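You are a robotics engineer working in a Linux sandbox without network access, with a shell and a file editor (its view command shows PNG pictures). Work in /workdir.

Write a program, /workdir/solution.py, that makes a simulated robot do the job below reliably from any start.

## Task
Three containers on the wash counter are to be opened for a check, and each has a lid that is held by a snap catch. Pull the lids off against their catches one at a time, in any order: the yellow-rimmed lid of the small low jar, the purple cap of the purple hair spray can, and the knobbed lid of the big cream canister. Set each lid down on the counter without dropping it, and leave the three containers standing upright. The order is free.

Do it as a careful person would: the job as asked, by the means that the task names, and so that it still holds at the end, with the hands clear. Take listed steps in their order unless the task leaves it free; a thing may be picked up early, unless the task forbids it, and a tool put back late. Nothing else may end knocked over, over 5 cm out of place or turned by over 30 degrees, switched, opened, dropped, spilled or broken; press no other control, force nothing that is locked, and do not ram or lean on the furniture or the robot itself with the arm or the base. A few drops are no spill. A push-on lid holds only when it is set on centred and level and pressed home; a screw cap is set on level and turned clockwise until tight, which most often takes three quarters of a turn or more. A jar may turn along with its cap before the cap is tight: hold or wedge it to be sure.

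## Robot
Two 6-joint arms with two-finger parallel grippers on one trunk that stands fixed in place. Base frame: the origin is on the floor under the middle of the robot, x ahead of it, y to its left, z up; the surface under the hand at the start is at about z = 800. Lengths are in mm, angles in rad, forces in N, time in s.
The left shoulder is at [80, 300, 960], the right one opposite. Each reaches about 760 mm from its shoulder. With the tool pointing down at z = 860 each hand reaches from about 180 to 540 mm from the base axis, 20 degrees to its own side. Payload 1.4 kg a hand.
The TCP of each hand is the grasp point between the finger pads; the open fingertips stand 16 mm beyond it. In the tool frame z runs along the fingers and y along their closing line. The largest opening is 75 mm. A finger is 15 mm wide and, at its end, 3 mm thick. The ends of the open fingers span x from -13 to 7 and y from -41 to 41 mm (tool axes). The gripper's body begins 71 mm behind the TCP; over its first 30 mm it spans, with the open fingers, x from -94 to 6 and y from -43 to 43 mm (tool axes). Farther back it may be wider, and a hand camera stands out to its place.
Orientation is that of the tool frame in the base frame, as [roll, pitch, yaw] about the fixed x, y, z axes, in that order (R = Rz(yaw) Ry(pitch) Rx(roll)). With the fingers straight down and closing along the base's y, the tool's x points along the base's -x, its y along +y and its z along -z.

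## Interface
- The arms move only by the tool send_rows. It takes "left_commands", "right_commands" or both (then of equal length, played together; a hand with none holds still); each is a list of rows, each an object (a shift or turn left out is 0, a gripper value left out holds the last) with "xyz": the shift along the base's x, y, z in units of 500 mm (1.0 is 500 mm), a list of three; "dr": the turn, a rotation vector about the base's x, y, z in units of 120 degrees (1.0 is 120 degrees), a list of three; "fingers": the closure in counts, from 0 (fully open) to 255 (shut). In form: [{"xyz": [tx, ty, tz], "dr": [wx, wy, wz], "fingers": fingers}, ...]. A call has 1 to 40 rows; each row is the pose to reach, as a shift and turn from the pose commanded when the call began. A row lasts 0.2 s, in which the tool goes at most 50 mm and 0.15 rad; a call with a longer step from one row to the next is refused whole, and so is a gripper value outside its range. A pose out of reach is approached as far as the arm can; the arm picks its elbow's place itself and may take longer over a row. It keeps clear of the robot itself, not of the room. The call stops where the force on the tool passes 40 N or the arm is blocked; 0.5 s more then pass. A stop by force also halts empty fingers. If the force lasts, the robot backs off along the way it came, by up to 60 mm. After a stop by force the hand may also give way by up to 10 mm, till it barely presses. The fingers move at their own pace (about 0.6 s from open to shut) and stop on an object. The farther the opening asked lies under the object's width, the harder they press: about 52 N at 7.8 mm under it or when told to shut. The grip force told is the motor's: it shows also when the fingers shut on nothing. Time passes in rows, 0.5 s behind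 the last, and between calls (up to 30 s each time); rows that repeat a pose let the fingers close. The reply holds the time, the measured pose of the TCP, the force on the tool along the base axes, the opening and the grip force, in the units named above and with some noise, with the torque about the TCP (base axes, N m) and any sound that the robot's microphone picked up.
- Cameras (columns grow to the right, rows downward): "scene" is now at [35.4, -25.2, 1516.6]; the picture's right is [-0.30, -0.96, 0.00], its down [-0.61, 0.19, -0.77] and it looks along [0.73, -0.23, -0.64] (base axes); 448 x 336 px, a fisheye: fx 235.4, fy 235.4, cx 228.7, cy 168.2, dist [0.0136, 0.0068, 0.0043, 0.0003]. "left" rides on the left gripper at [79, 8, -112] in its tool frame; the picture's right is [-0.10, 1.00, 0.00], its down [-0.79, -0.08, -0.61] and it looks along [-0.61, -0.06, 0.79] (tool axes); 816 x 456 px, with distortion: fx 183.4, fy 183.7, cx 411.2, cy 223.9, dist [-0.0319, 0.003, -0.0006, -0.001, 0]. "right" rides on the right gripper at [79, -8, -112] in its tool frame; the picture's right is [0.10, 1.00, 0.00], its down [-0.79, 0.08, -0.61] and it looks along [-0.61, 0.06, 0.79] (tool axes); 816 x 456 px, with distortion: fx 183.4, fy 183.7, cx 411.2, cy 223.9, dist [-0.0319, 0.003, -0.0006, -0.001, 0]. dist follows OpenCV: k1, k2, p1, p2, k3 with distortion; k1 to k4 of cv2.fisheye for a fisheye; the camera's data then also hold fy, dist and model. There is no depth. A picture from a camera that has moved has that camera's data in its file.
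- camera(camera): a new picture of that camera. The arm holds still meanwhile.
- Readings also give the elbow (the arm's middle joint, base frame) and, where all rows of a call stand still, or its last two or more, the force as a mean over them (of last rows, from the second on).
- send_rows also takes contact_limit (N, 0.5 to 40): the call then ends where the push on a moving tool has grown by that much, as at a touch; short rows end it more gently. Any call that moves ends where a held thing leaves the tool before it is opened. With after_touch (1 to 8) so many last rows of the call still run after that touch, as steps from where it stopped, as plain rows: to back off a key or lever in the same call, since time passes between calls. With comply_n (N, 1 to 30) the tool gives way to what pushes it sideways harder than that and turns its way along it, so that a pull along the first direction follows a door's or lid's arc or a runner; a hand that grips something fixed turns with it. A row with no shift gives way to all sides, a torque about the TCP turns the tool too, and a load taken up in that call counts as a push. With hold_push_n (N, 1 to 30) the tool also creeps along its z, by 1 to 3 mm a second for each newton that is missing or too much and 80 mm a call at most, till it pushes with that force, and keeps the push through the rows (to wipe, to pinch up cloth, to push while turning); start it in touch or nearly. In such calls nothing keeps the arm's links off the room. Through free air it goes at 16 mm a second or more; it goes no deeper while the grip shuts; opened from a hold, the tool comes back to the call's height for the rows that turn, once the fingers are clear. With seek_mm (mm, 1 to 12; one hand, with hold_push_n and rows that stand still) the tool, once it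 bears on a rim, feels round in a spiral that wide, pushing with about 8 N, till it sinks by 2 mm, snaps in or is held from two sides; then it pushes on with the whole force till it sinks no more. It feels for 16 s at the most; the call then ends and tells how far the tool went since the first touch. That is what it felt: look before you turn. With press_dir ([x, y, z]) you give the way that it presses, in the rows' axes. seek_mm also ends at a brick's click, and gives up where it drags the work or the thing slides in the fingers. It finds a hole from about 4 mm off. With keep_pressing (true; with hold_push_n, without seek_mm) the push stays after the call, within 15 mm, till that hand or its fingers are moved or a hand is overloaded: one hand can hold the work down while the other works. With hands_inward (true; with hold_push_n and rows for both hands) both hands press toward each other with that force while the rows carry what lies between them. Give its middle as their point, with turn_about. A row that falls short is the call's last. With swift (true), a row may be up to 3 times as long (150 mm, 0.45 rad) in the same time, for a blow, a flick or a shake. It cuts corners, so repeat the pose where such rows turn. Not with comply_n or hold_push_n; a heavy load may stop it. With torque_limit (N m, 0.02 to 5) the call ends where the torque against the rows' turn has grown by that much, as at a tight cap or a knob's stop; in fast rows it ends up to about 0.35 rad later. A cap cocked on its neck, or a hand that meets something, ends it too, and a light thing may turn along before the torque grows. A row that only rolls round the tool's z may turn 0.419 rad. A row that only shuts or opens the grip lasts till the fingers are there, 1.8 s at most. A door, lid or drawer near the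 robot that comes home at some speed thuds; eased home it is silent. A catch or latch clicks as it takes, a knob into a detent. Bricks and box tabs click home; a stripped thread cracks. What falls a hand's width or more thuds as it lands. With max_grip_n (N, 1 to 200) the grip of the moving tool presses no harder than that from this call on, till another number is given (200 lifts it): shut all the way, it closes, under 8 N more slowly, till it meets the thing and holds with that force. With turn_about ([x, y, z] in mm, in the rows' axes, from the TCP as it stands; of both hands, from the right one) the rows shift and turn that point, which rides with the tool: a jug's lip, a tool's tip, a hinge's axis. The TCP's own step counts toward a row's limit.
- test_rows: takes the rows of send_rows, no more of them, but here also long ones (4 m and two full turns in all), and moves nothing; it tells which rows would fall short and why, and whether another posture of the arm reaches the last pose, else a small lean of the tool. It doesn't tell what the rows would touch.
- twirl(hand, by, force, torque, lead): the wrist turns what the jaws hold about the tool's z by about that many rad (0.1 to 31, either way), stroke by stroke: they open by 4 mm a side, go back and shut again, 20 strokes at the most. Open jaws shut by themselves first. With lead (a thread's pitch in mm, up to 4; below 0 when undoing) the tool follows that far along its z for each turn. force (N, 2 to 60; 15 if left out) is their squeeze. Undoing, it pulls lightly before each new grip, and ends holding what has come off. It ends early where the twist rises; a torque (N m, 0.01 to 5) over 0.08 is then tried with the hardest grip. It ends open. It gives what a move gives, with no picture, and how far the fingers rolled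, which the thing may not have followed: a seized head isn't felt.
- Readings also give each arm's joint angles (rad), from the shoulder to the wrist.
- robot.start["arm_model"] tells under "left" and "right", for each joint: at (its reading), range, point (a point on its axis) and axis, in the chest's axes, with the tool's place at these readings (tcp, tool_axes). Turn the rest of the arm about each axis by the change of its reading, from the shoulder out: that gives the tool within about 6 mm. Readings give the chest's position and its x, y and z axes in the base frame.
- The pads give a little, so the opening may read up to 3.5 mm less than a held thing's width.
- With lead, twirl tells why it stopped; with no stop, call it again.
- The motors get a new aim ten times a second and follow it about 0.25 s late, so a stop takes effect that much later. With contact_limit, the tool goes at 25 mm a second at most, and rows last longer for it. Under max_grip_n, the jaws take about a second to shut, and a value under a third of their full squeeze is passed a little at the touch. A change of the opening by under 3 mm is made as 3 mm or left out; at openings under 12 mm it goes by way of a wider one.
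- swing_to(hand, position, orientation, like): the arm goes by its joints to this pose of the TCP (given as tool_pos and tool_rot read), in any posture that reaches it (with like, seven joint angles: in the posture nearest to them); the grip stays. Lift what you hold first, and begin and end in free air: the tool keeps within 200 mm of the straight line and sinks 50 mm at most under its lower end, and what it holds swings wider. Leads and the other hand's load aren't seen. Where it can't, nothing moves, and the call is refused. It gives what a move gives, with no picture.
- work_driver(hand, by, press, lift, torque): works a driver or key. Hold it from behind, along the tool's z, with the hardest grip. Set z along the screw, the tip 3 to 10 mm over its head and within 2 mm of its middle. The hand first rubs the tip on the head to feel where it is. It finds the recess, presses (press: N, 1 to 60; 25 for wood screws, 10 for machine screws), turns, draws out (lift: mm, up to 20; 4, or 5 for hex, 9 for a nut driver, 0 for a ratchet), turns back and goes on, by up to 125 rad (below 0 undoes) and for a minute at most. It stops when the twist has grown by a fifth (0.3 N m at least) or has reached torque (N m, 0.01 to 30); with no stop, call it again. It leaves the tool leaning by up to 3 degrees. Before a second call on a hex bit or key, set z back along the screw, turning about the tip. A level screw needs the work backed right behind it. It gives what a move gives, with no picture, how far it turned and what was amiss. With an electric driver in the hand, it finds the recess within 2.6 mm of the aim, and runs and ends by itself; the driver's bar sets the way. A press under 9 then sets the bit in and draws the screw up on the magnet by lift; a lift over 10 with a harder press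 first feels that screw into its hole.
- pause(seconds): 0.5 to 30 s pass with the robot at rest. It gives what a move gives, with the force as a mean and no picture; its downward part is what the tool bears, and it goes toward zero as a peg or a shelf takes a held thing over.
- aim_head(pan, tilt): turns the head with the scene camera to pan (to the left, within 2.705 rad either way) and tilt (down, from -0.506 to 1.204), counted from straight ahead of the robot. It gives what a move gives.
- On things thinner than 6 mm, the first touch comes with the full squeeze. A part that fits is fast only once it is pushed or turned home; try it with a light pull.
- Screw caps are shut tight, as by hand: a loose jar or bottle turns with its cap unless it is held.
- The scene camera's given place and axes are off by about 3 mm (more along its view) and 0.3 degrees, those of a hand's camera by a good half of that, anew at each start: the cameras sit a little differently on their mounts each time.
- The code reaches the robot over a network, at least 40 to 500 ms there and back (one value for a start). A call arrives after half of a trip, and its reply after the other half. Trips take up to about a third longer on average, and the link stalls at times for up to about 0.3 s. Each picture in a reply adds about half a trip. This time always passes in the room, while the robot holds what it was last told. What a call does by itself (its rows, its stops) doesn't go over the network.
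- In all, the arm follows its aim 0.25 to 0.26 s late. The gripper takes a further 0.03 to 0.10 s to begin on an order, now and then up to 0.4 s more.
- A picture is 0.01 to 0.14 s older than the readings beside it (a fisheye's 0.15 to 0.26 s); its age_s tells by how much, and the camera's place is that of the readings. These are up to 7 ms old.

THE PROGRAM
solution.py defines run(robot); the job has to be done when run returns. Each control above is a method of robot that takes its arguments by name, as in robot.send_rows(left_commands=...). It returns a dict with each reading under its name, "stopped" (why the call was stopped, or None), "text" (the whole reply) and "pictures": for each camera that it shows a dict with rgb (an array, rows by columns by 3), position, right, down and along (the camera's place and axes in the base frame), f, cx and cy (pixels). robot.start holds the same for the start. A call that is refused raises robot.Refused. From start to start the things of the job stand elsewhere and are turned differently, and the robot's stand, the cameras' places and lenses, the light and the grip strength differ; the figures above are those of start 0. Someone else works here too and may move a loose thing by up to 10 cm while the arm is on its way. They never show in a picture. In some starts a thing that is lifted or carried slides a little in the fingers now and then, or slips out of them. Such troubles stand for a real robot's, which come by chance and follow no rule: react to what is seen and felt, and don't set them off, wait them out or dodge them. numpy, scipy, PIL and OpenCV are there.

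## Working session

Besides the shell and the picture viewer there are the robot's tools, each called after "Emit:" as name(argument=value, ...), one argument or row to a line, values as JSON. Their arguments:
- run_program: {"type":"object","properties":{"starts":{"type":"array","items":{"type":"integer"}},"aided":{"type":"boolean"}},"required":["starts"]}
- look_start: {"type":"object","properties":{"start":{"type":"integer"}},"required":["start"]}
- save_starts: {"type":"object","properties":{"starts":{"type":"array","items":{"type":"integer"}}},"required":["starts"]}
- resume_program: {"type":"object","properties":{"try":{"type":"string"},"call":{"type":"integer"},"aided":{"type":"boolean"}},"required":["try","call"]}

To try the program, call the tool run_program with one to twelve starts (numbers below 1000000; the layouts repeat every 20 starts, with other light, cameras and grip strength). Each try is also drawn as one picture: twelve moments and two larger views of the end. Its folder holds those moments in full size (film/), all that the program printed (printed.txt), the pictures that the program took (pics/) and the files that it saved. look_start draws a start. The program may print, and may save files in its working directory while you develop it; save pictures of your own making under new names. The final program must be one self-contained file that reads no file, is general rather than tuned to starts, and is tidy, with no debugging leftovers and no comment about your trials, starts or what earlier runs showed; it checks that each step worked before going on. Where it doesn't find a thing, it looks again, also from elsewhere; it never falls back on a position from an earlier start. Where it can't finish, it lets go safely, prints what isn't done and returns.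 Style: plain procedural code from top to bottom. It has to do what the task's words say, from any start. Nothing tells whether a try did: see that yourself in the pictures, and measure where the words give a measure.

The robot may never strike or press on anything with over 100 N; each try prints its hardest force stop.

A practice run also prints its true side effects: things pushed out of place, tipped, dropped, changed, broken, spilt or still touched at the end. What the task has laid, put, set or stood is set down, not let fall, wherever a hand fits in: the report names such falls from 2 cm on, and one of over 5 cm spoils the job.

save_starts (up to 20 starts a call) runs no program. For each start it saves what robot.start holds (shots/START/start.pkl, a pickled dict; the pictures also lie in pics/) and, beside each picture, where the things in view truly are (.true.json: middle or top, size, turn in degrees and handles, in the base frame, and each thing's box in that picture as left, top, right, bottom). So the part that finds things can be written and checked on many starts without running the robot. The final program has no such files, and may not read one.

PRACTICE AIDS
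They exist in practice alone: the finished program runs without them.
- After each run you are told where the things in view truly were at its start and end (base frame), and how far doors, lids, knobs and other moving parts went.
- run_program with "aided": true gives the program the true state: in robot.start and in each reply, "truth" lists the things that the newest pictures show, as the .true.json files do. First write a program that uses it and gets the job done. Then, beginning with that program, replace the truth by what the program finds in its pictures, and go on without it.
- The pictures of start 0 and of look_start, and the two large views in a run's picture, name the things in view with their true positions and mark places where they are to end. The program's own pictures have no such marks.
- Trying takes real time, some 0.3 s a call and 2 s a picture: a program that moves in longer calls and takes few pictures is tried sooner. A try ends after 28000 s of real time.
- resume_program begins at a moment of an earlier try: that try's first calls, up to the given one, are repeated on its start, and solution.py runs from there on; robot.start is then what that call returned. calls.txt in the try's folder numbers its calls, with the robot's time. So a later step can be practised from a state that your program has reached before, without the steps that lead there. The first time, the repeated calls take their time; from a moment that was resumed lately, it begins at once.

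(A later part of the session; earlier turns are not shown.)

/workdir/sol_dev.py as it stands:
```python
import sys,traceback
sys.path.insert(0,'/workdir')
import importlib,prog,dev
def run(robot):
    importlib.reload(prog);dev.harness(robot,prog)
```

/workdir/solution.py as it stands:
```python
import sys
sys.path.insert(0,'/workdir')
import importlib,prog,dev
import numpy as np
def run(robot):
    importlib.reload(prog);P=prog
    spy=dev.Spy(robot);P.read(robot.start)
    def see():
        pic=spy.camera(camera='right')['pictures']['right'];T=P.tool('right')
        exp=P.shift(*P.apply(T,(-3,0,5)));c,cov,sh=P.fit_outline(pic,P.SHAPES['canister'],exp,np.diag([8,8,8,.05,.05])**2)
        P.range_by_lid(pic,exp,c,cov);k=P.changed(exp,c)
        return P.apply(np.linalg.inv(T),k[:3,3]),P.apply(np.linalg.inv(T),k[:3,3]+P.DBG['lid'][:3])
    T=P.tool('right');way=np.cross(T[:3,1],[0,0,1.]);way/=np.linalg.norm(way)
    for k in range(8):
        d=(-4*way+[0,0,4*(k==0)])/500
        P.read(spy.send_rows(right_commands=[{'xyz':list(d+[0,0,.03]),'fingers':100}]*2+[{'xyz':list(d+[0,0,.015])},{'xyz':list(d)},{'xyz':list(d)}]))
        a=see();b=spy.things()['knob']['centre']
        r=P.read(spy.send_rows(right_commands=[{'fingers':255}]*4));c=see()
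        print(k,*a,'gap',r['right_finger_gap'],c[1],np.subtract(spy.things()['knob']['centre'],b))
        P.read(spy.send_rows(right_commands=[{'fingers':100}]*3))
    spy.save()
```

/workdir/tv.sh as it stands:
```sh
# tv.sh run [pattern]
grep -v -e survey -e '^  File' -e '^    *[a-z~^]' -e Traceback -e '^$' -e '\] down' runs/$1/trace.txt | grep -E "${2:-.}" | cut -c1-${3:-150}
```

Emit:
resume_program(
  try="016_start2",
  call=19,
  aided=true,
)

```text
start 2: the program ran to its end; ended at 75 s after 40 calls; force stops 0; side effects: none; picture: runs/018_start2/film.png
truly, at the start (base frame, mm): body butter jar middle [400.0, -100.0, 825.0], turned -90.0 degrees; hair spray can middle [483.0, 157.0, 877.0], turned -46.0 degrees; canister middle [507.0, -242.0, 869.0], turned -91.0 degrees; lid middle [483.0, 157.0, 944.0], turned -46.0 degrees; lid middle [504.0, -240.0, 945.0], turned -91.0 degrees; lid middle [400.0, -100.0, 848.0], turned -90.0 degrees; top left vanity drawer middle [500.0, 360.0, 678.0], slid to 0.0 (shut 0.0, open 465.0); hairbrush middle [626.0, 513.0, 820.0], turned -42.0 degrees; second left vanity drawer middle [500.0, 360.0, 547.0], slid to 0.0 (shut 0.0, open 465.0); top right vanity drawer middle [500.0, -554.0, 678.0], slid to 0.0 (shut 0.0, open 465.0); towel middle [647.0, -115.0, 841.0], its own corners [[541.0, 67.0, 806.0], [534.0, -292.0, 814.0], [756.0, -295.0, 834.0], [756.0, 70.0, 832.0]], 45% lying open
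truly, at the end (base frame, mm): body butter jar middle [400.0, -100.0, 825.0], turned -90.0 degrees; hair spray can middle [483.0, 157.0, 877.0], turned -46.0 degrees; canister middle [522.0, -237.0, 869.0], turned -96.0 degrees; lid middle [521.0, -236.0, 944.0], turned -99.0 degrees; lid middle [400.0, -100.0, 848.0], turned -90.0 degrees; towel middle [649.0, -115.0, 841.0], its own corners [[538.0, 65.0, 806.0], [547.0, -287.0, 814.0], [756.0, -295.0, 834.0], [756.0, 70.0, 832.0]], 44% lying open; lid middle [483.0, 157.0, 944.0], turned -46.0 degrees; cleaning cloth middle [735.0, -482.0, 815.0], its own corners [[678.0, -474.0, 822.0], [762.0, -496.0, 834.0], [796.0, -413.0, 804.0], [715.0, -407.0, 813.0]], 41% lying open; top left vanity drawer middle [500.0, 360.0, 678.0], slid to 0.0 (shut 0.0, open 465.0); hairbrush middle [626.0, 513.0, 820.0], turned -42.0 degrees; top right vanity drawer middle [500.0, -554.0, 678.0], slid to 0.0 (shut 0.0, open 465.0)
truly, parts that move: top left vanity drawer slides from 0 (shut) to 465 (open) mm: 0 at the start, 0 to 0 on the way, 0 at the end; second left vanity drawer slides from 0 (shut) to 465 (open) mm: 0 at the start, 0 to 0 on the way, 0 at the end; top right vanity drawer slides from 0 (shut) to 465 (open) mm: 0 at the start, 0 to 0 on the way, 0 at the end; pop-up plug slides from 0 (shut) to 11 (open) mm: -0 at the start, -0 to -0 on the way, -0 at the end
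0 [-0.2 -1.5 10.9] [-0.2 -1.6 10. ] gap 19.8 [ 1.5 -1.5  8.4] [-1. -1.  0.]
1 [-4.9  0.5 14.8] [-5.   0.3 14.3] gap 19.8 [-3.  -1.5 12.5] [-2. -3.  1.]
2 [-10.1   0.4  19.2] [-10.    0.1  19.1] gap 19.8 [-7.8 -1.7 17.8] [-1. -3.  1.]
   # 18 47.3 send_rows ['heard: pop']
3 [-14.1   0.7  22.6] [-13.9   0.7  21.5] gap 0.0 [-19.4  -0.4  25.4] [ 7. -2.  0.]
   # 20 49.6 send_rows ['heard: snap']
4 [-23.9  -4.6  28.7] [-25.5  -4.4  29.9] gap 0.0 [-14.8  -4.9  35.5] [0. 5. 0.]
5 [-30.3   2.5  32.1] [-32.7   3.   34.3] gap 0.0 [ 8.2 -0.5  0. ] [1. 0. 0.]
6 [-4.9 -3.8 -0.8] [-33.2  -2.5  36. ] gap 0.0 [ -0.3 -11.7  23.7] [1. 0. 0.]
7 [-4.7 -5.  -4.2] [-33.5  -4.3  32.1] gap 0.0 [ 2.2 -1.4  8.9] [0. 0. 0.]
```

```bash
cd /workdir; cp sol_dev.py solution.py; ./tv.sh 016_start17 | sed -n '7,200p' | grep -v -e canister -e tin | cut -c1-125; for s in 2 13 1; do echo == $s;  ./tv.sh 016_start$s 'settled' | awk '{printf "%s ",$4}'; echo;  ./tv.sh 016_start$s 'take|pop|look.*jar|landed|off|home|right 0' | grep -v tin | cut -c1-125; done
```

```text
[23] plan can left -80 10 aside [ -75. -100.] pull 90 53 apart 16 room 93 84 
[26] look left can [-0.8 -6.3 -5.2] [ 1.5 -2.3] share 0.76 surprise 1.1 
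[28] settled left 1.4 
[29] look left can [-1.  -1.6  5.6] [ 0.3 -1.4] share 0.76 surprise 1.5 
[31] settled left 0.4 
[33] take left 47.0  ~ can [550, 224, 877] 0° cap [550, 224, 944] 0°
[35] lifted  ~ can [546, 223, 889] 2° cap [547, 223, 956] 2°
[37] carried  ~ can [473, 131, 886] 2° cap [475, 130, 953] 2°
[44] landed  ~ can [476, 130, 877] 0° cap [476, 130, 944] 0°
[47] look right can [0.6 1.8 4.6] [0.5 0.8] share 0.58 surprise 1.1 
[49] settled right 1.5 
[50] look right can [-1.   2.2  0.8] [-1.  -0.4] share 0.43 surprise 1.0 
[52] settled right 1.0 
[54] take right 47.0  ~ can [476, 129, 877] 1° cap [475, 130, 944] 1°
[56] pull 1 rise 0.8  ~ can [476, 129, 877] 1° cap [475, 130, 944] 1°
   # 57 93.5 send_rows ['heard: pop']
[58] pull 2 rise 5.6  ~ can [476, 129, 877] 0° cap [476, 131, 949] 1°
[61] off  ~ can [477, 129, 877] 0° cap [467, 123, 962] 3°
[62] spot [ 430. -315.] 
[72] landed  ~ can [479, 128, 880] 9° cap [445, -316, 823] 3°
[78] lifted  ~ can [477, 130, 893] 10° cap [446, -316, 821] 0°
[80] carried  ~ can [547, 226, 893] 10° cap [446, -316, 821] 0°
[87] landed  ~ can [551, 226, 880] 9° cap [446, -316, 821] 0°
[92] plan jar right 70 None aside [0. 0.] pull -20 25 apart 12 room 44 35 
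[95] look left jar [  4.1 -18.9   9.7] [-3.8 -2.5] share 1.00 surprise 3.1 
[96] settled left 1.2 
[97] look left jar [0.1 0.5 0.1] [-0.7 -0.6] share 0.99 surprise 0.8 
[98] settled left 0.9 
[100] take left 71.0  ~ jar [501, -3, 825] 0° rim [501, -3, 848] 0°
[104] tipped  ~ jar [511, 21, 839] 34° rim [517, 34, 859] 34°
[107] look right jar [-2.  -5.2 -1.7] [0.8 1.5] share 0.66 surprise 1.3 
[108] settled right 1.8 
[109] look right jar [-0.9 -1.1 -1.2] [-0.4  1.3] share 0.69 surprise 0.7 
[110] settled right 1.1 
   # 111 188.8 send_rows ['heard: pop']
[112] take right 61.4  ~ jar [510, 21, 836] 35° rim [516, 34, 859] 35°
[115] off  ~ jar [510, 21, 836] 35° rim [521, 49, 875] 35°
[116] spot [495. 120.] 
[126] landed  ~ jar [510, 21, 836] 35° rim [509, 114, 808] 1°
[131] home  ~ jar [510, 22, 836] 35° rim [510, 115, 805] 0°
[134] right 25  ~ jar [510, 22, 836] 33° rim [510, 115, 805] 0°
[136] right 15  ~ jar [506, 12, 829] 9° rim [510, 115, 805] 0°
[138] right 5  ~ jar [505, 11, 825] 1° rim [510, 115, 805] 0°
[140] right 0  ~ jar [505, 11, 825] 1° rim [510, 115, 805] 0°
[149] settled right 2.1 
[151] settled right 1.2 
   # 158 262.2 send_rows ['heard: pop']
[162] spot [ 460. -135.] 
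== 2
2.0 1.3 1.5 1.0 2.1 1.4 1.9 1.1 0.7 0.9 1.1 1.2 
[38] take right 47.4  ~ can [487, 158, 877] 1° cap [488, 158, 944] 1°
[48] take left 46.3  ~ can [487, 158, 877] 0° cap [488, 158, 944] 0°
   # 63 78.8 send_rows ['heard: pop']
[67] off  ~ can [486, 158, 877] 0° cap [488, 155, 994] 0°
[79] landed  ~ can [486, 158, 877] 0° cap [402, 186, 823] 3°
[92] look left jar [-0.8 11.6 -7.9] [1.9 1. ] share 1.00 surprise 1.7 
[94] look left jar [3.2 0.8 0.9] [ 0.1 -0.7] share 0.98 surprise 0.8 
[100] take left 70.2  ~ jar [401, -99, 825] 0° rim [401, -99, 848] 0°
[107] look right jar [-6.   1.5 -1. ] [-0.2  0.9] share 0.64 surprise 1.1 
[108] settled right 0.7 
[109] look right jar [-1.  -0.4 -0.5] [-0. -0.] share 0.63 surprise 0.2 
[112] settled right 0.9 
[114] take right 60.6  ~ jar [412, -83, 840] 35° rim [421, -73, 859] 35°
   # 119 167.4 send_rows ['heard: pop']
[123] off  ~ jar [410, -85, 836] 36° rim [429, -60, 879] 35°
[133] landed  ~ jar [410, -84, 836] 36° rim [414, 13, 811] 0°
[138] home  ~ jar [410, -84, 836] 36° rim [414, 13, 805] 0°
[147] right 0  ~ jar [405, -90, 829] 9° rim [414, 13, 805] 0°
== 13
2.2 0.9 2.7 1.5 2.1 0.8 2.4 1.3 1.5 1.3 
[17] settled right 0.9 
   # 18 24.8 send_rows ['heard: pop']
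[45] take right 46.9  ~ can [523, 204, 877] 1° cap [522, 204, 945] 1°
[54] landed  ~ can [470, 256, 878] 1° cap [469, 258, 945] 1°
[62] take left 46.6  ~ can [469, 256, 877] 1° cap [468, 257, 945] 1°
   # 69 93.5 send_rows ['heard: pop']
[73] off  ~ can [470, 256, 877] 1° cap [468, 257, 997] 1°
[84] landed  ~ can [469, 257, 877] 1° cap [440, 338, 823] 3°
[97] landed  ~ can [521, 202, 878] 1° cap [441, 338, 821] 0°
[105] look left jar [-3.9 -7.9 -3.4] [-0.9  0.6] share 1.00 surprise 1.5 
[107] look left jar [ 1.3 -0.1  1.1] [-0.4 -0.8] share 0.96 surprise 0.8 
[111] take left 70.6  ~ jar [500, -54, 825] 0° rim [500, -54, 848] 0°
[119] look right jar [-5.3  0.4  2.6] [-0.1 -0.2] share 0.70 surprise 1.0 
[121] look right jar [ 0.1 -1.8 -1.4] [ 0.1 -0.3] share 0.67 surprise 0.5 
[124] take right 60.7  ~ jar [511, -33, 838] 36° rim [518, -21, 858] 36°
   # 131 182.2 send_rows ['heard: pop']
[135] off  ~ jar [510, -34, 836] 36° rim [526, -9, 878] 36°
[146] landed  ~ jar [510, -34, 836] 36° rim [510, 62, 808] 1°
[151] home  ~ jar [510, -33, 836] 36° rim [508, 64, 805] 0°
[160] right 0  ~ jar [502, -43, 828] 7° rim [508, 64, 805] 0°
== 1
0.9 1.3 2.3 0.4 1.3 1.0 
[11] settled right 0.9 
   # 17 21.9 send_rows ['heard: pop']
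[44] take left 47.0  ~ can [601, 91, 877] 0° cap [601, 91, 944] 0°
[56] landed  ~ can [556, 41, 877] 0° cap [556, 40, 944] 0°
[68] take right 46.6  ~ can [556, 41, 877] 0° cap [556, 41, 944] 0°
   # 69 84.3 send_rows ['heard: pop']
[73] off  ~ can [546, 35, 878] 3° cap [549, 36, 945] 3°
   # 75 96.5 send_rows ['heard: pop']
[84] landed  ~ can [550, 34, 877] 1° cap [512, -42, 823] 4°
[99] landed  ~ can [602, 90, 878] 2° cap [513, -40, 821] 0°
```

```bash
cd /workdir; ls; wc -l p1.py p2.py p3.py; cat p1.py
```

```text
__pycache__
a.png
ap.py
b.png
cal.py
cal2.py
cal3.py
cal_band.py
cal_lid.py
col.py
cols.py
core.py
crop.py
dev.py
feat.py
fr.py
geo.py
jl.py
knob.pkl
lag.py
last.sh
lg.py
lib.py
mont.py
motion.py
obs.pkl
p1.py
p2.py
p3.py
pc.txt
pics
pj.txt
prog.py
pt.py
rect.py
rel.py
rel2.py
replay_band.py
rig2.py
runs
s2.py
search.py
shots
shp.py
sol_dev.py
solution.py
st.py
start0
tab.py
tile0.png
tile1.png
tv.sh
vision.py
vt.py
vt_draw.py
  239 p1.py
  491 p2.py
  233 p3.py
  963 total
from functools import cache
from itertools import product

import cv2
import numpy as np
from scipy.ndimage import map_coordinates
from scipy.optimize import least_squares
from scipy.spatial.distance import cdist
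from scipy.spatial.transform import Rotation

# Lengths are in mm. A pose is a 4 x 4 matrix in the base frame.
SIDE = {'left': 1, 'right': -1}
OTHER = {'left': 'right', 'right': 'left'}
COUNTER = 800.0
UP = np.array([0.0, 0.0, 1.0])

UPPER_ARM, FOREARM, WRIST_LINK, ELBOW_BEND = 264.0, 252.3, 74.0, 0.2403
WRIST_TO_TCP = np.array([44.3, 0.0, 166.4])
JOINT_MIN = np.array([-2.5, -1.53, 0.45, -1.535, -1.53, -2.059])
JOINT_MAX = np.array([2.5, 2.05, 3.05, 1.535, 1.53, 2.059])
JOINT_STIFFNESS = np.array([80e3, 80e3, 80e3, 10e3, 10e3, 10e3])  # N mm / rad
JOINT_FRICTION = np.array([4, 10, 8, 6, 7, 5]) / 1000              # rad by which a moving joint trails
JOINT_DOUBT = np.radians([1.2, 1.5, 1.2, 2.0, 2.0, 2.8])           # how far a joint's reading may be off

# Per container: the colour of its lid's grasp part, the height of the grasp point over the counter and over
# the lid's lower edge, the widths that the fingers meet, and the coloured part's profile as (height from
# the grasp point, radius). The can's label isn't purple all round, so that stretch is left out.
SHAPES = {
    'canister': dict(colour='brown', height=161.5, depth=39, lid_width=20, radius=57, top=150,
                     profile=[(-6.4, 5.8), (-3.4, 10.5), (0.5, 11), (3.4, 9.6), (5.5, 5.8)]),
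    'can': dict(colour='purple', height=153, depth=30, lid_width=48, body_width=48, radius=24, top=166,
                profile=[(-143.5, 23.2), (13, 23.2)], label=(-130, -26)),
    'jar': dict(colour='yellow', height=48, depth=5, lid_width=72, body_width=63, radius=36, top=53,
                profile=[(-2.5, 34.8), (4.5, 34.8)], skirt=0.905),
}
CANISTER_LID = dict(profile=[(-38.5, 56), (-22.5, 56), (-17, 42), (-13.5, 22), (-12, 6)])
CONTRAST = {'yellow': 0.8, 'purple': 0.3, 'brown': 0.2}
JAR_TIP = 35              # degrees by which the low jar is tipped, so that the second hand fits under its lid
JAR_PINCH = (0, 0, -39)   # where the second hand then holds it, from the middle of the lid

arms = {}          # per hand: joint angles, commanded angles, their estimated error, finger gap, the lid it carries
places = {}        # x, y of each container
homes = {}         # x, y at which each container that has been handled belongs
unlatched = set()  # the containers whose catch has let go
laid = {}          # x, y of each lid on the counter
counter = {}       # the map of the bare counter
sounds = []        # what the microphone has picked up during the present step


class Setback(Exception):
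    """A step did not work out."""


# ---------------------------------------------------------------- geometry

def shift(x, y, z):
    pose = np.eye(4)
    pose[:3, 3] = x, y, z
    return pose


def turn(axis, angle):
    i, j = {'x': (1, 2), 'y': (2, 0), 'z': (0, 1)}[axis]
    pose = np.eye(4)
    pose[i, i] = pose[j, j] = np.cos(angle)
    pose[j, i], pose[i, j] = np.sin(angle), -np.sin(angle)
    return pose


def spin(vector):
    pose = np.eye(4)
    pose[:3, :3] = cv2.Rodrigues(np.asarray(vector, float))[0]
    return pose


def apply(pose, points):
    return np.asarray(points, float) @ pose[:3, :3].T + pose[:3, 3]


def difference(start, end):
    """The shift and the rotation vector that lead from one pose to another."""
    return end[:3, 3] - start[:3, 3], Rotation.from_matrix(end[:3, :3] @ start[:3, :3].T).as_rotvec()


def grasp(point, heading, tilt, pad):
    """The tool pose that has `point` at `pad` (tool x, z), tilted from straight down towards `heading`."""
    return (shift(*point) @ turn('z', np.radians(heading)) @ turn('y', np.pi - np.radians(tilt))
            @ shift(-pad[0], 0, -pad[1]))


def forward(hand, q):
    """The frames of shoulder, elbow, wrist pitch, wrist swing and tool."""
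    shoulder = shift(60, 300 * SIDE[hand], 960) @ turn('z', q[0]) @ shift(20, 0, 0) @ turn('y', q[1])
    elbow = shoulder @ shift(0, 0, UPPER_ARM) @ turn('y', q[2] - ELBOW_BEND)
    pitch = elbow @ shift(0, 0, FOREARM) @ turn('y', q[3] + ELBOW_BEND)
    swing = pitch @ shift(0, 0, WRIST_LINK) @ turn('x', -q[4])
    return shoulder, elbow, pitch, swing, swing @ turn('z', q[5]) @ shift(*WRIST_TO_TCP)


def inverse(hand, pose, margin=None):
    """The joint angles for a tool pose; None if it is out of reach or nearer than `margin` to a joint limit."""
    wrist = apply(pose, -WRIST_TO_TCP) - [60, 300 * SIDE[hand], 960]
    azimuth = np.arctan2(wrist[1], wrist[0])
    local = turn('z', -azimuth) @ pose
    swing = np.arcsin(np.clip(local[1, 2], -1, 1))
    pitch = np.arctan2(local[0, 2], local[2, 2]) % (2 * np.pi)
    roll = turn('x', swing) @ turn('y', -pitch) @ local
    out = np.hypot(wrist[0], wrist[1]) - 20 - WRIST_LINK * np.sin(pitch)
    rise = wrist[2] - WRIST_LINK * np.cos(pitch)
    cosine = (out ** 2 + rise ** 2 - UPPER_ARM ** 2 - FOREARM ** 2) / (2 * UPPER_ARM * FOREARM)
    bend = np.arccos(np.clip(cosine, -1, 1))
    shoulder = np.arctan2(out, rise) - np.arctan2(FOREARM * np.sin(bend), UPPER_ARM + FOREARM * np.cos(bend))
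    elbow = bend + ELBOW_BEND
    q = np.array([azimuth, shoulder, elbow, pitch - shoulder - elbow, swing, np.arctan2(roll[1, 0], roll[0, 0])])
    if margin is not None and min((q - JOINT_MIN).min(), (JOINT_MAX - q).min()) < margin:
        return None
    return q


@cache
def hand_spheres(hand, gap):
    """The gripper and its camera as spheres (x, y, z, radius) in the tool frame; the first rows are the fingers."""
    fingers = []
    for z in (14.5, 8, 1, -7, -16, -26, -37, -49, -61):
        radius = np.interp(-z, [-16, 60], [1.5, 11])
        edge = np.interp(-z, [-16, 35, 49, 55], [-8, -48, -70, -94])
        for x in np.linspace(edge + radius, 7 - radius, 5):
            fingers += [(x, side * (min(gap / 2 + radius, 46 - radius)), z, radius) for side in (1, -1)]
    rail = [(x, y, -77, 6) for x in np.linspace(-89, 1, 8) for y in np.linspace(-39, 39, 7)]
    motor = [(-44, 0, z, 36) for z in (-110, -135, -160)]
    stalk = [(x, 4 * SIDE[hand], -121, 8) for x in np.linspace(0, 70, 6)]
    return np.array(fingers + rail + motor + stalk + [(85, 8 * SIDE[hand], -120, 16)])


def arm_spheres(hand, q, tool_spheres):
    shoulder, elbow, pitch, swing, tool = forward(hand, q)
    links = [(apply(shoulder, np.outer(np.linspace(0, UPPER_ARM, 6), UP)), 48),
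             (apply(elbow, np.outer(np.linspace(0, FOREARM, 7), UP)), 44),
             (apply(pitch, [(-45, 0, 30), (-45, 0, WRIST_LINK), (-85, 0, WRIST_LINK), (0, 0, WRIST_LINK)]), 40)]
    return np.vstack([np.c_[apply(tool, tool_spheres[:, :3]), tool_spheres[:, 3]]]
                     + [np.c_[centres, np.full(len(centres), radius)] for centres, radius in links])


def gap_between(a, b):
    return (cdist(a[:, :3], b[:, :3]) - a[:, 3:] - b[:, 3]).min()


def gap_to_cylinder(spheres, x, y, radius, top):
    across = np.hypot(spheres[:, 0] - x, spheres[:, 1] - y) - radius
    above = spheres[:, 2] - top
    outside = np.hypot(np.maximum(across, 0), np.maximum(above, 0))
    return (outside + np.minimum(np.maximum(across, above), 0) - spheres[:, 3]).min()


# ------------------------------------------------------------------ vision

def project(picture, points):
    axes = np.array([picture['right'], picture['down'], picture['along']])
    x, y, z = np.moveaxis((points - picture['position']) @ axes.T, -1, 0)
    k = picture['dist']
    if picture['model'] == 'fisheye':
        off_axis = np.hypot(x, y) + 1e-9
        angle = np.arctan2(off_axis, z)
        scale = angle * np.polyval([k[3], k[2], k[1], k[0], 1], angle ** 2) / off_axis
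        u, v = x * scale, y * scale
    else:
        x, y = np.clip([x, y] / np.maximum(z, 1), -3, 3)
        r2 = x * x + y * y
        scale = np.polyval([k[4], k[1], k[0], 1], r2)
        u = x * scale + 2 * k[2] * x * y + k[3] * (r2 + 2 * x * x)
        v = y * scale + 2 * k[3] * x * y + k[2] * (r2 + 2 * y * y)
    return np.stack([picture['f'] * u + picture['cx'], picture['fy'] * v + picture['cy']], -1)


def sample(image, pixels):
    if image.ndim == 3:
        return np.stack([sample(image[..., i], pixels) for i in range(3)], -1)
    return map_coordinates(image, [pixels[..., 1], pixels[..., 0]], order=1)


def plane(xs, ys, z):
    return np.stack(np.broadcast_arrays(xs[:, None], ys[None, :], z), -1)


def balanced(picture, around, reach):
    """The picture's colours as shares of the counter's colour near a place."""
    rgb = cv2.GaussianBlur(picture['rgb'].astype(np.float32), (0, 0), 0.6)
    span = np.linspace(-reach, reach, 40)
    colours = sample(rgb, project(picture, plane(around[0] + span, around[1] + span, COUNTER))).reshape(-1, 3)
    colours = colours[colours.sum(1) > 0]
    lit = colours[colours.sum(1) >= np.median(colours.sum(1))]
    return rgb / np.median(lit, 0)


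def tint(rgb, colour):
    """How strongly each pixel has a lid's colour: about 1 on the lid and 0 elsewhere."""
    r, g, b = np.moveaxis(np.log(rgb + 0.12), -1, 0)
    strength = {'yellow': (r + g) / 2 - b, 'purple': np.minimum(r - g, b - g), 'brown': np.minimum(r - g, g - b)}
    return np.clip(strength[colour] / CONTRAST[colour], 0, 1.3)


def outline(picture, shape, pose):
    """Points of a round thing, in its own frame, on the outline of its coloured part, and the outline's normals."""
    x, y, z = apply(np.linalg.inv(pose), picture['position'])
    angles = np.arctan2(y, x) + np.linspace(-np.pi, np.pi, 73)
    rings = np.array([[(r * np.cos(a), r * np.sin(a), height) for a in angles] for height, r in shape['profile']])
    points = rings.reshape(-1, 3)
    points = points[cv2.convexHull(project(picture, apply(pose, points)).astype(np.float32), returnPoints=False)[:, 0]]
    if 'skirt' in shape and z < 0:   # from below, the container hides all but the near side of its lid
        lower, upper = rings[:, rings[0, :, :2] @ [x, y] > 0]
        inner = lower * [shape['skirt'], shape['skirt'], 1]
        points = np.vstack([upper, lower[-1:], inner[::-1], lower[:1]])
    points = np.vstack([points, points[:1]])
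    pixels = project(picture, apply(pose, points))
    length = np.r_[0, np.cumsum(np.linalg.norm(np.diff(pixels, axis=0), axis=1))]
    stations = np.linspace(0, length[-1], 140, endpoint=False)
    points = np.stack([np.interp(stations, length, points[:, i]) for i in range(3)], -1)
    pixels = project(picture, apply(pose, points))
    tangents = np.roll(pixels, -1, 0) - np.roll(pixels, 1, 0)
    normals = tangents[:, ::-1] * [1, -1] / (np.linalg.norm(tangents, axis=1, keepdims=True) + 1e-9)
    low, high = shape.get('label', (0, 0))
    coloured = (points[:, 2] <= low) | (points[:, 2] >= high)
    return points[coloured], normals[coloured]


def edges(rgb, colour, pixels, normals, reach):
    """Where the coloured area ends along each normal, and whether there is such an edge at all."""
    offsets = np.arange(-reach, reach + 0.1, 0.5)
    along = pixels[:, None] + offsets[:, None] * normals[:, None]
    drop = sample(colour, along - 2 * normals[:, None]) - sample(colour, along + 2 * normals[:, None])
    best = np.argmax(drop - 0.02 * np.abs(offsets), axis=1)
    found = along[np.arange(len(pixels)), best]
    ramp = sample(rgb, found[:, None] + np.linspace(-2.5, 2.5, 11)[:, None] * normals[:, None])
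    step = ramp[:, :1] - ramp[:, -1:]
    inside = np.clip(((ramp - ramp[:, -1:]) * step).sum(2) / ((step ** 2).sum(2) + 1e-6), 0, 1)
    in_view = np.all((found > 4) & (found < np.array(colour.shape[::-1]) - 5), axis=1)
    return found + (0.5 * inside.sum(1) - 2.75)[:, None] * normals, (drop.max(1) > 0.4) & in_view
```

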